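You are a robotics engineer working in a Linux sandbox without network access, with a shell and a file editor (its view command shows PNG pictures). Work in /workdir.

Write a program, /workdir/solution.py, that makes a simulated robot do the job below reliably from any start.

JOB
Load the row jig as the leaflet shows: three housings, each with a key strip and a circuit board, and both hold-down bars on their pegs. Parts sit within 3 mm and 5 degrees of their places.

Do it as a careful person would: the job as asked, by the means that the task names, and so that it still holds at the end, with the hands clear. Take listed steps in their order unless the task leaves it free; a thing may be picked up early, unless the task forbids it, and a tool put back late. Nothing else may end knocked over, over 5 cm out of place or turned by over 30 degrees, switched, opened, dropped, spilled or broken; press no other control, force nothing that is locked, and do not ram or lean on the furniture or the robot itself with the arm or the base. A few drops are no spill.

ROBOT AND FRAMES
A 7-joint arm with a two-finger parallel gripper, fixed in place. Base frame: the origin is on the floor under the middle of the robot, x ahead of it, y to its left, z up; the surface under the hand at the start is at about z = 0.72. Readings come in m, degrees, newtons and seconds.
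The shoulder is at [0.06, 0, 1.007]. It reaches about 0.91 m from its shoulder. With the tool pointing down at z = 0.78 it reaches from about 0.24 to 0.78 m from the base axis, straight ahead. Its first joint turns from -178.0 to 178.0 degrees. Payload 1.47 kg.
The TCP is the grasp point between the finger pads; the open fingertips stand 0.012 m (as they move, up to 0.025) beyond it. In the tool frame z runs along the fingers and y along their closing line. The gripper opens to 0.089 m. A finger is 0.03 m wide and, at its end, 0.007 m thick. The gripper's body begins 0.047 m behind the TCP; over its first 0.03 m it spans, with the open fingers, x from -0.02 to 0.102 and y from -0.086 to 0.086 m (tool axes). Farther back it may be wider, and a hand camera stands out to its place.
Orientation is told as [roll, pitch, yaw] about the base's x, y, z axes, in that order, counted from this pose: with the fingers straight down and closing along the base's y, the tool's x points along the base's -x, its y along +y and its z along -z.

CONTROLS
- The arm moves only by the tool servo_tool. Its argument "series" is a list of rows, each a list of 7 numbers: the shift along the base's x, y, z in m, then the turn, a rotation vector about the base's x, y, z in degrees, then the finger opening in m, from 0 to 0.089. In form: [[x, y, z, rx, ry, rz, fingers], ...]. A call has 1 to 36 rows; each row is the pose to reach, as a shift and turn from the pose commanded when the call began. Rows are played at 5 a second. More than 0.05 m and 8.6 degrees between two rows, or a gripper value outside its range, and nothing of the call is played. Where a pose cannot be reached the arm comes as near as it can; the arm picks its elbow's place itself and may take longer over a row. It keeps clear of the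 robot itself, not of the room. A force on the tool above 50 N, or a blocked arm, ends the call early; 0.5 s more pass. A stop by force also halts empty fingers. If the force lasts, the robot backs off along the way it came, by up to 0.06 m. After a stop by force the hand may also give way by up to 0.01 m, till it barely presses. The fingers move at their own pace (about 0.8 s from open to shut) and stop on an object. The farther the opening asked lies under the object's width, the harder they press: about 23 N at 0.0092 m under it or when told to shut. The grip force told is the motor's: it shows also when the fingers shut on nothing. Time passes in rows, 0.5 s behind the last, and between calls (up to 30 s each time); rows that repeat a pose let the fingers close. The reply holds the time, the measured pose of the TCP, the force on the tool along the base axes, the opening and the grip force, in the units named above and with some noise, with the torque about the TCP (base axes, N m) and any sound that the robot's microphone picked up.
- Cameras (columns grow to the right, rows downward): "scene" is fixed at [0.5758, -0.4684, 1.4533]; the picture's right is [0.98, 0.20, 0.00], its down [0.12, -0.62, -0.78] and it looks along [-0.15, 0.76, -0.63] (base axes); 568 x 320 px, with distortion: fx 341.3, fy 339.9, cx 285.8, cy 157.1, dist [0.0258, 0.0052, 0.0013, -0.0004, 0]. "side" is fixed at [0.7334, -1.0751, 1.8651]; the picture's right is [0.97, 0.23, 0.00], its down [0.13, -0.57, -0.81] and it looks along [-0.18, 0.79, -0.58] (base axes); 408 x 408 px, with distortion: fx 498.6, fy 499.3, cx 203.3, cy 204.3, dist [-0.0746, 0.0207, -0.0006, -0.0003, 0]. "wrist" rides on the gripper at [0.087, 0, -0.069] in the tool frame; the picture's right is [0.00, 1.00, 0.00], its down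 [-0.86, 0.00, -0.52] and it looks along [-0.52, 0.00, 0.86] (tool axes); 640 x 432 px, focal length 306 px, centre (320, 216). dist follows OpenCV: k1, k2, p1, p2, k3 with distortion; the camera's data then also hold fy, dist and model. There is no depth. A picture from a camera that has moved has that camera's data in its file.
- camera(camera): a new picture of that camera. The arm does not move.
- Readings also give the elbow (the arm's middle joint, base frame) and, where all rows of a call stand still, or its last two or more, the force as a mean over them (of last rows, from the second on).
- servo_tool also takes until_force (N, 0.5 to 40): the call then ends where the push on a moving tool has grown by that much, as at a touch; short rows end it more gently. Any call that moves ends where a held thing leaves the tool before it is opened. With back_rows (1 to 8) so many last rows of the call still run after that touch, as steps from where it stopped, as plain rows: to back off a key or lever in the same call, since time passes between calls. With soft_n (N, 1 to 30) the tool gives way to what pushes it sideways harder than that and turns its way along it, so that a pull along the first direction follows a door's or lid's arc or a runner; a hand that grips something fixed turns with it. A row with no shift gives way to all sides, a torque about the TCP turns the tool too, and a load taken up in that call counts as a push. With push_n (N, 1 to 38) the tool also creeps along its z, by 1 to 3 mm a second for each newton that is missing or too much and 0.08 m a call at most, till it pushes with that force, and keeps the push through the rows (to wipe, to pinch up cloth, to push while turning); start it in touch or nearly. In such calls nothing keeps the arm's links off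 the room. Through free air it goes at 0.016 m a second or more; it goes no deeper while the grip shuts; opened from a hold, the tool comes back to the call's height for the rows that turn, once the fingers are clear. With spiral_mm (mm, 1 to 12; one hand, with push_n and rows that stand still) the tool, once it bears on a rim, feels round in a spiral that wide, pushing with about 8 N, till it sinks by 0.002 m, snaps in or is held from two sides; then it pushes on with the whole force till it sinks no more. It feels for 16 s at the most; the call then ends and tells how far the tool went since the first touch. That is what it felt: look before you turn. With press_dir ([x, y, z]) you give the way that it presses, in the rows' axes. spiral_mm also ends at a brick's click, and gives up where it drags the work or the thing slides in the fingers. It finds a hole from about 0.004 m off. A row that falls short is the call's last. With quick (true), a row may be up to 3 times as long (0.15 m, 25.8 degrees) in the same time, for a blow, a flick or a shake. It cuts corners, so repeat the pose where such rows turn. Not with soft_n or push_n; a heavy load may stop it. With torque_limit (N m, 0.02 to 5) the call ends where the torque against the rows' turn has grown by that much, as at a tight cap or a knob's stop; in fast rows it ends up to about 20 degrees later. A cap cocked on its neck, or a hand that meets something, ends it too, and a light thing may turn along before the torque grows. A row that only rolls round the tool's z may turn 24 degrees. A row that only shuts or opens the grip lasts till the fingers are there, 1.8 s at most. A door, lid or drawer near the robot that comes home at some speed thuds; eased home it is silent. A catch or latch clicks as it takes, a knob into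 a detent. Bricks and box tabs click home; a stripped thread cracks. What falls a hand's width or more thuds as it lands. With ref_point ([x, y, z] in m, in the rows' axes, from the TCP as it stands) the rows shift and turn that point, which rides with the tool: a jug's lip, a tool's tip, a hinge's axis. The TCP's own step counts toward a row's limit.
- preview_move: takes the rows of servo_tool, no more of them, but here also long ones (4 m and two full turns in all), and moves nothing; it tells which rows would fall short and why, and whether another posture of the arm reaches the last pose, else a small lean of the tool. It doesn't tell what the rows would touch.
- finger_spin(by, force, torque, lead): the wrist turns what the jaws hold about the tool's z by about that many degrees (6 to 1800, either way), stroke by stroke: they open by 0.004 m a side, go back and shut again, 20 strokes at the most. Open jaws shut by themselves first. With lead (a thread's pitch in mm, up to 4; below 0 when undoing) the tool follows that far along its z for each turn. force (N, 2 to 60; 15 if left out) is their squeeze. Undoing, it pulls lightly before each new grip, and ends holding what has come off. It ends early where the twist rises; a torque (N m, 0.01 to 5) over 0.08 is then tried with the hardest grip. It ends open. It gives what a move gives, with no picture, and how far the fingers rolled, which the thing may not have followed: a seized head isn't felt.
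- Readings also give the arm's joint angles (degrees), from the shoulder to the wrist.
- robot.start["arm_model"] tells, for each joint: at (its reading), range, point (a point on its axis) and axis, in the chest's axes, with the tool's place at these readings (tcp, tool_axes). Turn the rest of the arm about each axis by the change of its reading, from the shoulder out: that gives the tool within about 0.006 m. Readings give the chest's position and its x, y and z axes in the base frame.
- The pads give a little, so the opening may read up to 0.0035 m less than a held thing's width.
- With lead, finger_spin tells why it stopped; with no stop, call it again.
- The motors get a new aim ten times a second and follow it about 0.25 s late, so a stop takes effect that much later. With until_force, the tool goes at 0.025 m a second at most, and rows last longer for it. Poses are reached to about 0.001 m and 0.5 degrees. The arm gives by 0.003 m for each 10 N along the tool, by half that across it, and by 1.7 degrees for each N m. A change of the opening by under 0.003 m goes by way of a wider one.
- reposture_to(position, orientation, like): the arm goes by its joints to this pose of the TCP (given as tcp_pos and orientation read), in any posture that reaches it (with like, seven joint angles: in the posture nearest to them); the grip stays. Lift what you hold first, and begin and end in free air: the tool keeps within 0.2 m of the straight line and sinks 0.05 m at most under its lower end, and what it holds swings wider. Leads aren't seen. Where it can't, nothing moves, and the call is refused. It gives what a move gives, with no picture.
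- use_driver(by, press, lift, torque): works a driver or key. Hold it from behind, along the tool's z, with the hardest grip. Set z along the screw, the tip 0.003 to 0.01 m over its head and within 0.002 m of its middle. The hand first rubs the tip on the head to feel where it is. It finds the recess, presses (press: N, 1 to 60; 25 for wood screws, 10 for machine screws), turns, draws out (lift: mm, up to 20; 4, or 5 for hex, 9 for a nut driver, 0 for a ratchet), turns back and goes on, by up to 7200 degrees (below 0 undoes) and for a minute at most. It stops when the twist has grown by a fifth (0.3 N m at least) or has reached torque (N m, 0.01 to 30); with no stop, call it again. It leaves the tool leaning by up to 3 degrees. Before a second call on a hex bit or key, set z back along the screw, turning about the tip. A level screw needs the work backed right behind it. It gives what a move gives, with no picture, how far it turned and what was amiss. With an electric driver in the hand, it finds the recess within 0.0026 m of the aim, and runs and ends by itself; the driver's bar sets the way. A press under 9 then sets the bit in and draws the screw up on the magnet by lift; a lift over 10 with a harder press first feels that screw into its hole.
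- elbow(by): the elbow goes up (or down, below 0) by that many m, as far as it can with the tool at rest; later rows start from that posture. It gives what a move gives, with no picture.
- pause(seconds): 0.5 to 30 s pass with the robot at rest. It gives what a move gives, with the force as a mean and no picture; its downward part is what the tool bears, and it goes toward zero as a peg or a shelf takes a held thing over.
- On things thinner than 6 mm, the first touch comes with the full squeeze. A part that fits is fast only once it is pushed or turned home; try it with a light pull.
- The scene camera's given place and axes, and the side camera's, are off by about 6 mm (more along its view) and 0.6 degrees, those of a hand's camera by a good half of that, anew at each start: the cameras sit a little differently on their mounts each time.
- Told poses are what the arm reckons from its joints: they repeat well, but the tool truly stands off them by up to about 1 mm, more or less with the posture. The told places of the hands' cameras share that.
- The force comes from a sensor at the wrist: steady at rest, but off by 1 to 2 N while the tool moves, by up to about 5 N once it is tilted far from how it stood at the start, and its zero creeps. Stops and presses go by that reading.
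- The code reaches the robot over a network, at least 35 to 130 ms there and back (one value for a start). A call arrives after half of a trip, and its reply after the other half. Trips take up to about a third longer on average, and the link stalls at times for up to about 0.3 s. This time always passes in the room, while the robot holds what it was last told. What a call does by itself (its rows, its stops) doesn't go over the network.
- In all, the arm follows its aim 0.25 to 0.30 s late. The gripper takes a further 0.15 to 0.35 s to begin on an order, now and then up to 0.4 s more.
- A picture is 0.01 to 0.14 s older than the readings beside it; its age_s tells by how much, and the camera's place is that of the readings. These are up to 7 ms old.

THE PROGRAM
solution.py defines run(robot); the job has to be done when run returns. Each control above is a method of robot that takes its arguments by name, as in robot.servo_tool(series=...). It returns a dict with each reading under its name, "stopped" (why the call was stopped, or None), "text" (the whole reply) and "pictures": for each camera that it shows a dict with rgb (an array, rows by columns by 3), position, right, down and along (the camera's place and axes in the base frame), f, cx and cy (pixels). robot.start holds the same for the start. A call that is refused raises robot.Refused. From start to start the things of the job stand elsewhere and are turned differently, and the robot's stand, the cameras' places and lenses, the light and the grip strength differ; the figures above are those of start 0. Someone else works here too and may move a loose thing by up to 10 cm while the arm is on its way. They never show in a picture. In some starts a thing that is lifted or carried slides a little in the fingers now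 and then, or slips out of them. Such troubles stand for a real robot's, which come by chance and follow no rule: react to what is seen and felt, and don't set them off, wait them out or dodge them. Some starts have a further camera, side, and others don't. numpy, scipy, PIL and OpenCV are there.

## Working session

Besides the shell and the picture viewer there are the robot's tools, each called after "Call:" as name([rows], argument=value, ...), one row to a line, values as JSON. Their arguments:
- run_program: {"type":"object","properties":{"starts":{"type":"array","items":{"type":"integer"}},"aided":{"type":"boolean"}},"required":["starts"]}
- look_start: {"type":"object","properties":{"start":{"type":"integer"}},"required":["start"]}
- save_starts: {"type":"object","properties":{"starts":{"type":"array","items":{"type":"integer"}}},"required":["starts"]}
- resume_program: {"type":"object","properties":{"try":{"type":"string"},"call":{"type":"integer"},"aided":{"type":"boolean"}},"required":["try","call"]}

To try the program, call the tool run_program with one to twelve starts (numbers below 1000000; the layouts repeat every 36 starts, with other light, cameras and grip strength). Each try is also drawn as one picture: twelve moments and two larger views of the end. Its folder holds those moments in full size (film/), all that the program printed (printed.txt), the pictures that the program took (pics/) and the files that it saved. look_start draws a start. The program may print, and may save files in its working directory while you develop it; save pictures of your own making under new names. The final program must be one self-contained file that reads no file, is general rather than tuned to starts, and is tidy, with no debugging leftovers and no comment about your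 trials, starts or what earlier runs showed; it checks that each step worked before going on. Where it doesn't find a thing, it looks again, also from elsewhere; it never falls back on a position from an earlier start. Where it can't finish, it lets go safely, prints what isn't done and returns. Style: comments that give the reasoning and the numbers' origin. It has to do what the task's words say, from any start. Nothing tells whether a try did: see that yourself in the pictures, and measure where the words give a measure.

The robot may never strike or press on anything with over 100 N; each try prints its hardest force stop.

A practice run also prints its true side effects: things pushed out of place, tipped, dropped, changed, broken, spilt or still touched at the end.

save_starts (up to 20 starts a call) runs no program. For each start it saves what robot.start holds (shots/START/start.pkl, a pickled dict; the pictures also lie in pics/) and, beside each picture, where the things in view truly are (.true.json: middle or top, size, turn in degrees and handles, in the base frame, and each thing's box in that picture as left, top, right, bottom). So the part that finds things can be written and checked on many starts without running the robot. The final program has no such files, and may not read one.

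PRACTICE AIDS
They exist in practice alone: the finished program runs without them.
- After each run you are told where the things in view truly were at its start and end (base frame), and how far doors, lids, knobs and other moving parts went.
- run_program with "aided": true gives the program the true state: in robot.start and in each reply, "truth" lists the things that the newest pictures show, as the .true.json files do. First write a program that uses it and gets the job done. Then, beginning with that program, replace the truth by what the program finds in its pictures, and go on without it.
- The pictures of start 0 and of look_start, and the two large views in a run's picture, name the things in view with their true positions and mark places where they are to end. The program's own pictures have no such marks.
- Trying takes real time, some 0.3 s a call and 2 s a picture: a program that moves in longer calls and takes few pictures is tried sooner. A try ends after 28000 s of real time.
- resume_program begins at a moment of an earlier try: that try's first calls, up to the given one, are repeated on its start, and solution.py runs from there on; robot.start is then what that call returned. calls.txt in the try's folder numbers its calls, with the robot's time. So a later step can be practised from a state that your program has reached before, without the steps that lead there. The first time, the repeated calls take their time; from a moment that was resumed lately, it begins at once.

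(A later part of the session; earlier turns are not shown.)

Call:
run_program(starts=[119,125,126,127,128,129,130,131,132,133])

```text
start 119: the program ran to its end; ended at 621 s after 424 calls; force stops 0; side effects: none; picture: runs/050_start119/film.png
truly, at the start (base frame, m): control panel housing middle [0.316, 0.264, 0.735], turned -97.0 degrees; rubber key strip middle [0.505, -0.331, 0.735], turned -89.0 degrees; display circuit board middle [0.292, -0.332, 0.738], turned -91.0 degrees; control panel housing middle [0.434, 0.239, 0.735], turned -92.0 degrees; rubber key strip middle [0.538, -0.333, 0.735], turned -90.0 degrees; display circuit board middle [0.37, -0.332, 0.738], turned -89.0 degrees; control panel housing middle [0.535, 0.263, 0.735], turned 93.0 degrees; rubber key strip middle [0.572, -0.335, 0.735], turned -90.0 degrees; display circuit board middle [0.448, -0.332, 0.738], turned -91.0 degrees; hold-down bar middle [0.415, -0.479, 0.735], turned -80.0 degrees; hold-down bar middle [0.413, -0.562, 0.735], turned 92.0 degrees
truly, at the end (base frame, m): control panel housing middle [0.519, -0.07, 0.745], turned -90.0 degrees; rubber key strip middle [0.364, -0.07, 0.737], turned -90.0 degrees; display circuit board middle [0.521, -0.069, 0.747], turned -90.0 degrees; control panel housing middle [0.342, -0.07, 0.745], turned -90.0 degrees; rubber key strip middle [0.452, -0.069, 0.737], turned -90.0 degrees; display circuit board middle [0.344, -0.068, 0.747], turned -90.0 degrees; control panel housing middle [0.431, -0.069, 0.745], turned -90.0 degrees; rubber key strip middle [0.54, -0.07, 0.737], turned -90.0 degrees; display circuit board middle [0.433, -0.068, 0.747], turned -90.0 degrees; hold-down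 bar middle [0.431, 0.024, 0.765], turned -90.0 degrees; hold-down bar middle [0.431, -0.163, 0.765], turned 90.0 degrees; leaflet middle [0.729, -0.07, 0.853], turned -90.0 degrees; foam parts rest middle [0.42, -0.333, 0.727], turned -90.0 degrees
truly, parts that move: mailer left inner wall turns from 90 (shut) to 0 (open) degrees: 0 at the start, 0 to 0 on the way, 0 at the end; mailer left wall top turns from 90 (shut) to 0 (open) degrees: 0 at the start, 0 to 0 on the way, 0 at the end
['[424] PRINT The jig is loaded.\n']

start 125: the program ran to its end; ended at 737 s after 558 calls; force stops 0; side effects: none; picture: runs/050_start125/film.png
truly, at the start (base frame, m): control panel housing middle [0.055, 0.458, 0.735], turned -40.0 degrees; rubber key strip middle [0.605, 0.208, 0.735], turned -44.0 degrees; display circuit board middle [0.455, 0.058, 0.738], turned -46.0 degrees; control panel housing middle [0.115, 0.549, 0.735], turned -43.0 degrees; rubber key strip middle [0.63, 0.231, 0.735], turned -46.0 degrees; display circuit board middle [0.51, 0.113, 0.738], turned -44.0 degrees; control panel housing middle [0.209, 0.621, 0.735], turned -52.0 degrees; rubber key strip middle [0.655, 0.253, 0.735], turned -45.0 degrees; display circuit board middle [0.566, 0.168, 0.738], turned -46.0 degrees; hold-down bar middle [0.623, 0.072, 0.735], turned -45.0 degrees; hold-down bar middle [0.703, -0.012, 0.735], turned -49.0 degrees; foam parts rest middle [0.546, 0.147, 0.727], turned -45.0 degrees
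truly, at the end (base frame, m): control panel housing middle [0.292, 0.263, 0.745], turned -45.0 degrees; rubber key strip middle [0.306, 0.279, 0.737], turned -45.0 degrees; display circuit board middle [0.293, 0.265, 0.747], turned -45.0 degrees; control panel housing middle [0.354, 0.327, 0.745], turned -45.0 degrees; rubber key strip middle [0.368, 0.341, 0.737], turned -45.0 degrees; display circuit board middle [0.417, 0.39, 0.747], turned -45.0 degrees; control panel housing middle [0.416, 0.389, 0.745], turned -45.0 degrees; rubber key strip middle [0.43, 0.404, 0.737], turned -45.0 degrees; display circuit board middle [0.354, 0.328, 0.747], turned -44.0 degrees; hold-down bar middle [0.287, 0.391, 0.765], turned -45.0 degrees; hold-down bar middle [0.419, 0.259, 0.765], turned -45.0 degrees; leaflet middle [0.562, 0.529, 0.853], turned -45.0 degrees; foam parts rest middle [0.546, 0.147, 0.727], turned -45.0 degrees
truly, parts that move: mailer left inner wall turns from 90 (shut) to 0 (open) degrees: 0 at the start, 0 to 0 on the way, 0 at the end; mailer left wall top turns from 90 (shut) to 0 (open) degrees: 0 at the start, 0 to 0 on the way, 0 at the end
['[558] PRINT The jig is loaded.\n']

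start 126: the program ran to its end; ended at 633 s after 470 calls; force stops 0; side effects: none; picture: runs/050_start126/film.png
truly, at the start (base frame, m): control panel housing middle [0.083, 0.505, 0.735], turned -42.0 degrees; rubber key strip middle [0.627, 0.236, 0.735], turned -46.0 degrees; display circuit board middle [0.474, 0.089, 0.738], turned -47.0 degrees; control panel housing middle [0.154, 0.579, 0.735], turned -44.0 degrees; rubber key strip middle [0.653, 0.257, 0.735], turned -47.0 degrees; display circuit board middle [0.53, 0.142, 0.738], turned -45.0 degrees; control panel housing middle [0.26, 0.704, 0.735], turned -28.0 degrees; rubber key strip middle [0.678, 0.279, 0.735], turned -46.0 degrees; display circuit board middle [0.587, 0.196, 0.738], turned -47.0 degrees; hold-down bar middle [0.661, 0.088, 0.735], turned -43.0 degrees; hold-down bar middle [0.754, -0.003, 0.735], turned 124.0 degrees; leaflet middle [0.628, 0.54, 0.853], turned -45.0 degrees; foam parts rest middle [0.567, 0.176, 0.727], turned -46.0 degrees
truly, at the end (base frame, m): control panel housing middle [0.327, 0.298, 0.745], turned -45.0 degrees; rubber key strip middle [0.342, 0.314, 0.737], turned -45.0 degrees; display circuit board middle [0.453, 0.424, 0.747], turned -45.0 degrees; control panel housing middle [0.39, 0.36, 0.745], turned -45.0 degrees; rubber key strip middle [0.405, 0.375, 0.737], turned -45.0 degrees; display circuit board middle [0.329, 0.299, 0.747], turned -44.0 degrees; control panel housing middle [0.453, 0.423, 0.745], turned -45.0 degrees; rubber key strip middle [0.468, 0.438, 0.737], turned -45.0 degrees; display circuit board middle [0.39, 0.361, 0.747], turned -45.0 degrees; hold-down bar middle [0.323, 0.426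, 0.765], turned -45.0 degrees; hold-down bar middle [0.454, 0.294, 0.765], turned 135.0 degrees; leaflet middle [0.628, 0.54, 0.853], turned -45.0 degrees; foam parts rest middle [0.567, 0.176, 0.727], turned -46.0 degrees
truly, parts that move: mailer left inner wall turns from 90 (shut) to 0 (open) degrees: 0 at the start, 0 to 0 on the way, 0 at the end; mailer left wall top turns from 90 (shut) to 0 (open) degrees: 0 at the start, 0 to 0 on the way, 0 at the end
['[470] PRINT The jig is loaded.\n']

start 127: the program ran to its end; ended at 560 s after 424 calls; force stops 0; side effects: none; picture: runs/050_start127/film.png
truly, at the start (base frame, m): control panel housing middle [0.0, 0.513, 0.735], turned -43.0 degrees; rubber key strip middle [0.562, 0.247, 0.735], turned -46.0 degrees; display circuit board middle [0.408, 0.101, 0.738], turned -48.0 degrees; control panel housing middle [0.11, 0.586, 0.735], turned -48.0 degrees; rubber key strip middle [0.588, 0.269, 0.735], turned -47.0 degrees; display circuit board middle [0.465, 0.154, 0.738], turned -46.0 degrees; control panel housing middle [0.172, 0.691, 0.735], turned -45.0 degrees; rubber key strip middle [0.614, 0.29, 0.735], turned -46.0 degrees; display circuit board middle [0.522, 0.208, 0.738], turned -47.0 degrees; hold-down bar middle [0.578, 0.092, 0.735], turned -46.0 degrees; hold-down bar middle [0.657, 0.003, 0.735], turned 157.0 degrees
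truly, at the end (base frame, m): control panel housing middle [0.319, 0.362, 0.745], turned -45.0 degrees; rubber key strip middle [0.271, 0.314, 0.737], turned -46.0 degrees; display circuit board middle [0.257, 0.301, 0.747], turned -45.0 degrees; control panel housing middle [0.257, 0.298, 0.745], turned -45.0 degrees; rubber key strip middle [0.334, 0.377, 0.737], turned -45.0 degrees; display circuit board middle [0.32, 0.364, 0.747], turned -45.0 degrees; control panel housing middle [0.381, 0.423, 0.745], turned -45.0 degrees; rubber key strip middle [0.396, 0.439, 0.737], turned -45.0 degrees; display circuit board middle [0.382, 0.425, 0.747], turned -45.0 degrees; hold-down bar middle [0.252, 0.427, 0.765], turned -45.0 degrees; hold-down bar middle [0.385, 0.295, 0.765], turned 135.0 degrees; leaflet middle [0.528, 0.562, 0.853], turned -45.0 degrees; foam parts rest middle [0.502, 0.188, 0.727], turned -47.0 degrees
truly, parts that move: mailer left inner wall turns from 90 (shut) to 0 (open) degrees: 0 at the start, 0 to 0 on the way, 0 at the end; mailer left wall top turns from 90 (shut) to 0 (open) degrees: 0 at the start, 0 to 0 on the way, 0 at the end
['[424] PRINT The jig is loaded.\n']

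start 128: the program ran to its end; ended at 595 s after 422 calls; force stops 0; side effects: none; picture: runs/050_start128/film.png
truly, at the start (base frame, m): control panel housing middle [0.327, 0.351, 0.735], turned -86.0 degrees; rubber key strip middle [0.525, -0.23, 0.735], turned -89.0 degrees; display circuit board middle [0.313, -0.231, 0.738], turned -91.0 degrees; control panel housing middle [0.446, 0.355, 0.735], turned -91.0 degrees; rubber key strip middle [0.559, -0.232, 0.735], turned -91.0 degrees; display circuit board middle [0.391, -0.231, 0.738], turned -89.0 degrees; control panel housing middle [0.559, 0.34, 0.735], turned -89.0 degrees; rubber key strip middle [0.592, -0.234, 0.735], turned -90.0 degrees; display circuit board middle [0.469, -0.231, 0.738], turned -91.0 degrees; hold-down bar middle [0.44, -0.366, 0.735], turned -98.0 degrees; hold-down bar middle [0.467, -0.45, 0.735], turned -83.0 degrees; foam parts rest middle [0.44, -0.232, 0.727], turned -90.0 degrees; leaflet middle [0.739, -0.515, 0.853], turned -90.0 degrees; relay carton middle [0.5, -0.588, 0.73], turned -86.0 degrees
truly, at the end (base frame, m): control panel housing middle [0.343, 0.031, 0.745], turned -90.0 degrees; rubber key strip middle [0.365, 0.031, 0.737], turned -90.0 degrees; display circuit board middle [0.345, 0.032, 0.747], turned -90.0 degrees; control panel housing middle [0.431, 0.029, 0.745], turned -90.0 degrees; rubber key strip middle [0.452, 0.029, 0.737], turned -90.0 degrees; display circuit board middle [0.52, 0.03, 0.747], turned -90.0 degrees; control panel housing middle [0.518, 0.03, 0.745], turned -90.0 degrees; rubber key strip middle [0.54, 0.03, 0.737], turned -90.0 degrees; display circuit board middle [0.432,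 0.032, 0.747], turned -91.0 degrees; hold-down bar middle [0.429, 0.123, 0.765], turned -90.0 degrees; hold-down bar middle [0.43, -0.064, 0.765], turned -90.0 degrees; leaflet middle [0.716, 0.097, 0.853], turned -90.0 degrees; foam parts rest middle [0.44, -0.232, 0.727], turned -90.0 degrees
truly, parts that move: mailer left inner wall turns from 90 (shut) to 0 (open) degrees: 0 at the start, 0 to 0 on the way, 0 at the end
['[422] PRINT The jig is loaded.\n']

start 129: the program ran to its end; ended at 668 s after 466 calls; force stops 0; side effects: none; picture: runs/050_start129/film.png
truly, at the start (base frame, m): control panel housing middle [0.085, 0.488, 0.735], turned -45.0 degrees; rubber key strip middle [0.633, 0.256, 0.735], turned -45.0 degrees; display circuit board middle [0.483, 0.105, 0.738], turned -46.0 degrees; control panel housing middle [0.165, 0.596, 0.735], turned -48.0 degrees; rubber key strip middle [0.658, 0.278, 0.735], turned -46.0 degrees; display circuit board middle [0.538, 0.16, 0.738], turned -44.0 degrees; control panel housing middle [0.245, 0.672, 0.735], turned -53.0 degrees; rubber key strip middle [0.683, 0.3, 0.735], turned -45.0 degrees; display circuit board middle [0.593, 0.215, 0.738], turned -46.0 degrees; hold-down bar middle [0.671, 0.128, 0.735], turned -43.0 degrees; hold-down bar middle [0.738, 0.025, 0.735], turned -72.0 degrees; leaflet middle [0.589, 0.573, 0.853], turned -45.0 degrees
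truly, at the end (base frame, m): control panel housing middle [0.328, 0.299, 0.745], turned -45.0 degrees; rubber key strip middle [0.343, 0.314, 0.737], turned -45.0 degrees; display circuit board middle [0.328, 0.301, 0.747], turned -46.0 degrees; control panel housing middle [0.389, 0.362, 0.745], turned -45.0 degrees; rubber key strip middle [0.403, 0.377, 0.737], turned -45.0 degrees; display circuit board middle [0.39, 0.364, 0.747], turned -45.0 degrees; control panel housing middle [0.452, 0.424, 0.745], turned -45.0 degrees; rubber key strip middle [0.467, 0.439, 0.737], turned -45.0 degrees; display circuit board middle [0.452, 0.426, 0.747], turned -45.0 degrees; hold-down bar middle [0.322, 0.427, 0.765], turned -45.0 degrees; hold-down bar middle [0.455, 0.294, 0.765], turned -45.0 degrees; leaflet middle [0.589, 0.573, 0.853], turned -45.0 degrees; foam parts rest middle [0.574, 0.194, 0.727], turned -45.0 degrees
truly, parts that move: mailer left inner wall turns from 90 (shut) to 0 (open) degrees: 0 at the start, 0 to 0 on the way, 0 at the end; mailer left wall top turns from 90 (shut) to 0 (open) degrees: 0 at the start, 0 to 0 on the way, 0 at the end
['[466] PRINT The jig is loaded.\n']

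start 130: the program ran to its end; ended at 597 s after 437 calls; force stops 0; side effects: none; picture: runs/050_start130/film.png
truly, at the start (base frame, m): control panel housing middle [0.316, 0.298, 0.735], turned 86.0 degrees; rubber key strip middle [0.529, -0.278, 0.735], turned -92.0 degrees; display circuit board middle [0.317, -0.27, 0.738], turned -93.0 degrees; control panel housing middle [0.44, 0.297, 0.735], turned -91.0 degrees; rubber key strip middle [0.562, -0.281, 0.735], turned -93.0 degrees; display circuit board middle [0.395, -0.273, 0.738], turned -91.0 degrees; control panel housing middle [0.554, 0.295, 0.735], turned 98.0 degrees; rubber key strip middle [0.596, -0.284, 0.735], turned -92.0 degrees; display circuit board middle [0.473, -0.276, 0.738], turned -93.0 degrees; hold-down bar middle [0.413, -0.399, 0.735], turned -91.0 degrees; hold-down bar middle [0.415, -0.528, 0.735], turned -79.0 degrees; foam parts rest middle [0.444, -0.276, 0.727], turned -92.0 degrees; leaflet middle [0.731, -0.012, 0.853], turned -90.0 degrees
truly, at the end (base frame, m): control panel housing middle [0.343, -0.02, 0.745], turned -90.0 degrees; rubber key strip middle [0.364, -0.021, 0.737], turned -90.0 degrees; display circuit board middle [0.345, -0.018, 0.747], turned -89.0 degrees; control panel housing middle [0.431, -0.021, 0.745], turned -90.0 degrees; rubber key strip middle [0.452, -0.02, 0.737], turned -90.0 degrees; display circuit board middle [0.434, -0.021, 0.747], turned -89.0 degrees; control panel housing middle [0.519, -0.02, 0.745], turned -90.0 degrees; rubber key strip middle [0.539, -0.02, 0.737], turned -90.0 degrees; display circuit board middle [0.52, -0.019, 0.747], turned -90.0 degrees; hold-down bar middle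 [0.429, 0.073, 0.765], turned -90.0 degrees; hold-down bar middle [0.429, -0.114, 0.765], turned -90.0 degrees; leaflet middle [0.731, -0.012, 0.853], turned -90.0 degrees; foam parts rest middle [0.444, -0.276, 0.727], turned -92.0 degrees
truly, parts that move: mailer left inner wall turns from 90 (shut) to 0 (open) degrees: 0 at the start, 0 to 0 on the way, 0 at the end; mailer left wall top turns from 90 (shut) to 0 (open) degrees: 0 at the start, 0 to 0 on the way, 0 at the end
['[437] PRINT The jig is loaded.\n']

start 131: the program ran to its end; ended at 538 s after 399 calls; force stops 0; side effects: none; picture: runs/050_start131/film.png
truly, at the start (base frame, m): control panel housing middle [0.034, 0.478, 0.735], turned -52.0 degrees; rubber key strip middle [0.602, 0.201, 0.735], turned -47.0 degrees; display circuit board middle [0.446, 0.057, 0.738], turned -49.0 degrees; control panel housing middle [0.149, 0.552, 0.735], turned -44.0 degrees; rubber key strip middle [0.629, 0.222, 0.735], turned -48.0 degrees; display circuit board middle [0.503, 0.11, 0.738], turned -47.0 degrees; control panel housing middle [0.22, 0.62, 0.735], turned -47.0 degrees; rubber key strip middle [0.655, 0.243, 0.735], turned -47.0 degrees; display circuit board middle [0.561, 0.162, 0.738], turned -48.0 degrees; hold-down bar middle [0.722, -0.012, 0.735], turned -42.0 degrees; hold-down bar middle [0.653, 0.078, 0.735], turned -42.0 degrees; leaflet middle [0.565, 0.536, 0.853], turned -45.0 degrees; foam parts rest middle [0.541, 0.142, 0.727], turned -48.0 degrees
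truly, at the end (base frame, m): control panel housing middle [0.417, 0.388, 0.745], turned -45.0 degrees; rubber key strip middle [0.307, 0.278, 0.737], turned -45.0 degrees; display circuit board middle [0.294, 0.265, 0.747], turned -44.0 degrees; control panel housing middle [0.292, 0.263, 0.745], turned -45.0 degrees; rubber key strip middle [0.368, 0.34, 0.737], turned -44.0 degrees; display circuit board middle [0.355, 0.326, 0.747], turned -46.0 degrees; control panel housing middle [0.354, 0.325, 0.745], turned -45.0 degrees; rubber key strip middle [0.432, 0.402, 0.737], turned -45.0 degrees; display circuit board middle [0.418, 0.389, 0.747], turned -45.0 degrees; hold-down bar middle [0.42, 0.258, 0.765], turned -45.0 degrees; hold-down bar middle [0.287, 0.391, 0.765], turned -45.0 degrees; leaflet middle [0.565, 0.536, 0.853], turned -45.0 degrees; foam parts rest middle [0.541, 0.142, 0.727], turned -48.0 degrees
truly, parts that move: mailer left inner wall turns from 90 (shut) to 0 (open) degrees: 0 at the start, 0 to 0 on the way, 0 at the end; mailer left wall top turns from 90 (shut) to 0 (open) degrees: 0 at the start, 0 to 0 on the way, 0 at the end
['[399] PRINT The jig is loaded.\n']

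start 132: the program ran to its end; ended at 586 s after 451 calls; force stops 0; side effects: none; picture: runs/050_start132/film.png
truly, at the start (base frame, m): control panel housing middle [0.151, 0.487, 0.735], turned -41.0 degrees; rubber key strip middle [0.69, 0.233, 0.735], turned -46.0 degrees; display circuit board middle [0.537, 0.085, 0.738], turned -47.0 degrees; control panel housing middle [0.233, 0.566, 0.735], turned -41.0 degrees; rubber key strip middle [0.715, 0.254, 0.735], turned -47.0 degrees; display circuit board middle [0.593, 0.139, 0.738], turned -45.0 degrees; control panel housing middle [0.302, 0.644, 0.735], turned -46.0 degrees; rubber key strip middle [0.741, 0.276, 0.735], turned -46.0 degrees; display circuit board middle [0.65, 0.193, 0.738], turned -47.0 degrees; hold-down bar middle [0.737, 0.117, 0.735], turned -45.0 degrees; hold-down bar middle [0.828, 0.017, 0.735], turned 153.0 degrees; foam parts rest middle [0.63, 0.172, 0.727], turned -46.0 degrees
truly, at the end (base frame, m): control panel housing middle [0.399, 0.298, 0.745], turned -45.0 degrees; rubber key strip middle [0.413, 0.313, 0.737], turned -45.0 degrees; display circuit board middle [0.523, 0.425, 0.747], turned -45.0 degrees; control panel housing middle [0.461, 0.361, 0.745], turned -45.0 degrees; rubber key strip middle [0.476, 0.376, 0.737], turned -45.0 degrees; display circuit board middle [0.399, 0.3, 0.747], turned -45.0 degrees; control panel housing middle [0.523, 0.423, 0.745], turned -45.0 degrees; rubber key strip middle [0.538, 0.438, 0.737], turned -45.0 degrees; display circuit board middle [0.461, 0.362, 0.747], turned -45.0 degrees; hold-down bar middle [0.394, 0.426, 0.765], turned -45.0 degrees; hold-down bar middle [0.527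, 0.295, 0.765], turned 135.0 degrees; leaflet middle [0.681, 0.548, 0.853], turned -46.0 degrees; foam parts rest middle [0.63, 0.172, 0.727], turned -46.0 degrees
truly, parts that move: mailer left back ear turns from 90 (shut) to 0 (open) degrees: 0 at the start, 0 to 0 on the way, 0 at the end; mailer left inner wall turns from 90 (shut) to 0 (open) degrees: 0 at the start, 0 to 0 on the way, 0 at the end; mailer left wall top turns from 90 (shut) to 0 (open) degrees: 0 at the start, 0 to 0 on the way, 0 at the end
['[451] PRINT The jig is loaded.\n']

start 133: the program ran to its end; ended at 651 s after 501 calls; force stops 0; side effects: none; picture: runs/050_start133/film.png
truly, at the start (base frame, m): control panel housing middle [0.08, 0.436, 0.735], turned -40.0 degrees; rubber key strip middle [0.63, 0.172, 0.735], turned -46.0 degrees; display circuit board middle [0.477, 0.024, 0.738], turned -47.0 degrees; control panel housing middle [0.142, 0.517, 0.735], turned -45.0 degrees; rubber key strip middle [0.655, 0.194, 0.735], turned -47.0 degrees; display circuit board middle [0.534, 0.078, 0.738], turned -45.0 degrees; control panel housing middle [0.273, 0.598, 0.735], turned -44.0 degrees; rubber key strip middle [0.681, 0.215, 0.735], turned -46.0 degrees; display circuit board middle [0.59, 0.132, 0.738], turned -47.0 degrees; hold-down bar middle [0.683, 0.042, 0.735], turned -45.0 degrees; hold-down bar middle [0.736, -0.026, 0.735], turned 155.0 degrees; foam parts rest middle [0.57, 0.112, 0.727], turned -46.0 degrees
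truly, at the end (base frame, m): control panel housing middle [0.327, 0.227, 0.745], turned -45.0 degrees; rubber key strip middle [0.342, 0.242, 0.737], turned -45.0 degrees; display circuit board middle [0.328, 0.23, 0.747], turned -45.0 degrees; control panel housing middle [0.452, 0.353, 0.745], turned -45.0 degrees; rubber key strip middle [0.405, 0.305, 0.737], turned -44.0 degrees; display circuit board middle [0.453, 0.355, 0.747], turned -45.0 degrees; control panel housing middle [0.39, 0.29, 0.745], turned -45.0 degrees; rubber key strip middle [0.468, 0.368, 0.737], turned -45.0 degrees; display circuit board middle [0.391, 0.292, 0.747], turned -45.0 degrees; hold-down bar middle [0.323, 0.355, 0.765], turned -45.0 degrees; hold-down bar middle [0.455, 0.223, 0.765], turned 135.0 degrees; leaflet middle [0.601, 0.492, 0.853], turned -45.0 degrees; foam parts rest middle [0.57, 0.112, 0.727], turned -46.0 degrees
truly, parts that move: mailer left inner wall turns from 90 (shut) to 0 (open) degrees: 0 at the start, 0 to 0 on the way, 0 at the end
['[501] PRINT The jig is loaded.\n']
```

```bash
cd /workdir/dev; python3 drops.py 050 all; grep -c "grip.* L " ../runs/050*/log.txt | cut -d: -f2 | tr '\n' ' '
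```

```text
== 050_start119 0 falls; [424] PRINT The jig is loaded. [424] end t 621.2 cpu 24
== 050_start125 0 falls; [558] PRINT The jig is loaded. [558] end t 736.5 cpu 26
   385 middle circuit board (no fall) L
== 050_start126 1 falls; [470] PRINT The jig is loaded. [470] end t 633.4 cpu 24
== 050_start127 0 falls; [424] PRINT The jig is loaded. [424] end t 559.5 cpu 21
== 050_start128 1 falls; [422] PRINT The jig is loaded. [422] end t 594.6 cpu 22
   274 front circuit board (-2.6 -84.4 26.3 -0.7 0.1 0.5) C
== 050_start129 0 falls; [466] PRINT The jig is loaded. [466] end t 667.6 cpu 22
== 050_start130 0 falls; [437] PRINT The jig is loaded. [437] end t 597.1 cpu 25
   424 right hold-down bar (no fall) X
== 050_start131 0 falls; [399] PRINT The jig is loaded. [399] end t 538.4 cpu 24
== 050_start132 0 falls; [451] PRINT The jig is loaded. [451] end t 585.9 cpu 21
== 050_start133 0 falls; [501] PRINT The jig is loaded. [501] end t 650.6 cpu 22
1 2 0 1 2 1 0 0 1 1 
```

```bash
cd /workdir/dev; diff job.py job_v5.py && echo same; ls ../runs | tail -2; echo; grep -A9 LOST ../runs/050_start130/log.txt | grep -v "elbow\|swing" | cut -c1-170; echo; awk -F'[][]' '$2>=325 && $2<=390' ../runs/050_start125/log.txt | grep "grip\|put\|LAY\|watch\|  fit\|PRINT" | cut -c1-105 | head -22; echo; grep -h "grip.* L " ../runs/050*/log.txt | cut -c1-55
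```

```text
same
050_start132
050_start133

[424]   inspect ho-88.0:0.73/1.4 ho0.2:0.74/1.4 ho88.9:0.52/1.9 bo-86.4:0.80/2.8 bo2.8:0.74/3.0 ba-1.8:0.92/2.2 ba-1.5:0.94/1.9 LOST
[424] FILL back housing t 582.7
[424]   recheck housing (-0.3 89.5 10.1 3.1 -0.1 0.1)
[430]       fit 0.77 seen 1.34 (-0.2 87.6 9.8 1.1 -0.1 0.2) d 0.2 -1.8 -0.1 -2.0 -0.1 0.1
[430]   inspect  
[430] DONE back housing -0.2 -0.4 -0.4 1.1 -0.1 0.2
[430] FILL back circuit board t 589.3
[430]   recheck circuit board (-0.6 89.3 25.6 0.4 -0.2 0.3)
[436]       fit 0.85 seen 3.00 (-0.4 88.3 26.2 0.5 0.1 0.4) d 0.1 -0.9 0.6 0.1 0.4 0.1
[436]   inspect ho87.6:0.75/1.3 

[333]       fit 0.84 seen 3.00 (-2.6 2.2 26.1 -0.1 0.1 0.2) d -1.9 0.6 -0.1 -0.1 0.1 0.0
[333]   grip (-2.6 2.2 26.1 -0.1 0.1 0.2) (49.5, -4, 1) L  49.5 -4.0 25.7 0.0 -0.0 -90.0 short 0.0 stretc
[335]       fit 0.87 seen 0.97 (-2.7 2.1 26.1 -0.1 0.1 0.2) d -0.1 -0.1 0.1 -0.0 0.0 -0.0
[340]     watch True (-3.3 1.7 44.0 -2.2 -1.6 -0.2) slide -0.8 -0.2 -2.0 -2.1 -1.6 -0.6 g 0.0072 J3,7 [-6
[342]     watch True (-1.2 2.2 38.5 -0.0 -0.1 0.3) slide 0.0 0.1 -0.1 0.3 -0.0 0.0 g 0.0072 J3,7 [-6.0, -
[350]     watch True (-1.5 2.5 33.9 -0.1 -0.3 -0.1) slide -0.0 -0.1 0.0 -0.1 -0.1 0.1 g 0.0072 J3,7 [-5.9
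[352]     watch True (-1.2 3.5 30.4 0.8 0.5 -0.1) slide -0.1 0.0 -0.1 0.4 0.1 0.0 g 0.0072 J3,7 [-5.3, -1
[355]     watch True (-1.1 2.7 34.6 -0.6 0.2 0.4) slide 0.1 -0.0 0.2 -0.5 0.2 -0.0 g 0.0072 J3,7 [-5.6, -
[357]     watch True (-1.2 3.4 30.6 -0.3 0.2 0.6) slide -0.1 -0.2 -0.0 0.1 -0.0 0.3 g 0.0072 J3,7 [-5.4, 
[366]     watch True (-1.9 2.0 34.8 -0.2 0.1 0.2) slide -0.0 -0.0 -0.1 0.1 -0.0 0.1 g 0.0072 J3,7 [-5.5, 
[368]     watch True (-1.4 2.4 29.4 0.1 -0.1 0.2) slide -0.0 -0.0 -0.0 0.1 -0.0 -0.0 g 0.0072 J3,7 [-5.4,
[372]     watch True (-1.0 3.0 34.5 -0.6 -0.3 0.2) slide 0.0 -0.0 0.0 -0.3 -0.0 0.1 g 0.0072 J3,7 [-5.6, 
[374]     watch True (-1.2 3.9 30.1 0.2 0.1 -0.4) slide -0.1 -0.1 0.1 0.3 0.2 -0.1 g 0.0068 J3,7 [-5.3, -
[385]     watch True (-1.4 2.6 34.4 0.1 0.3 -0.1) slide -0.0 -0.0 0.0 -0.2 0.1 -0.1 g 0.0068 J3,7 [-5.1, 
[385]   put False -0.4 0.9 8.2 0.1 0.3 -0.4
[385]   LAY ASIDE

[329]   grip (1.3 89.2 27.8 1.3 -1.8 1.0) (49.5, -4, 1)
[333]   grip (-2.6 2.2 26.1 -0.1 0.1 0.2) (49.5, -4, 1)
[460]   grip (-2.2 88.6 26.2 0.1 -0.0 0.3) (49.5, -4, 1
[267]   grip (1.7 -86.6 27.5 1.3 -1.8 0.5) (49.5, -4, 1
[269]   grip (-0.7 -85.5 29.0 -1.8 -1.7 0.1) (49.5, -4,
[283]   grip (-2.6 -84.4 26.3 -0.7 0.1 0.5) (49.5, -4, 
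[306]   grip (-2.2 0.5 26.3 0.1 0.3 0.2) (49.5, -4, 1) 
[365]   grip (0.5 90.2 28.9 -2.1 -1.7 0.3) (49.5, -4, 1
[406]   grip (-1.4 91.3 25.9 0.1 -0.1 -0.0) (49.5, -4, 
```

```bash
cd /workdir/dev; cat mk.sh; wc -l core.py arm.py job.py; ls
```

```text
#!/bin/sh
cd /workdir/dev
cat core.py arm.py job.py "$@" > ../solution.py && python3 -m py_compile ../solution.py && wc -l ../solution.py
  546 core.py
  128 arm.py
  661 job.py
 1335 total
arm.py
arm_v2.py
arm_v3.py
ba.py
base.py
brief.py
cfg.py
core.py
core_meas.py
core_v1.py
core_v2.py
core_v3.py
core_v4.py
core_v5.py
data.pkl
dbg.py
drops.py
e.py
e1.py
e2.py
e3.py
ed.py
fk.py
geo.py
hous.pkl
inject.py
job.py
job_v1.py
job_v2.py
job_v3.py
job_v4.py
job_v5.py
lg.sh
lib.py
log.txt
m1.py
m2.py
meas.py
mk.sh
mkdata.py
mont.py
p1.py
p2.py
p3.py
p4.py
pics.py
quiet.py
st.py
state.py
summ.sh
t1.py
t10.py
t11.py
t12.py
t13.py
t2.py
t20.py
t21.py
t22.py
t23.py
t3.py
t4.py
t5.py
t6.py
t7.py
t8.py
t9.py
trace.py
vw.py
x1.py
x1run.py
x2.py
x4.py
```

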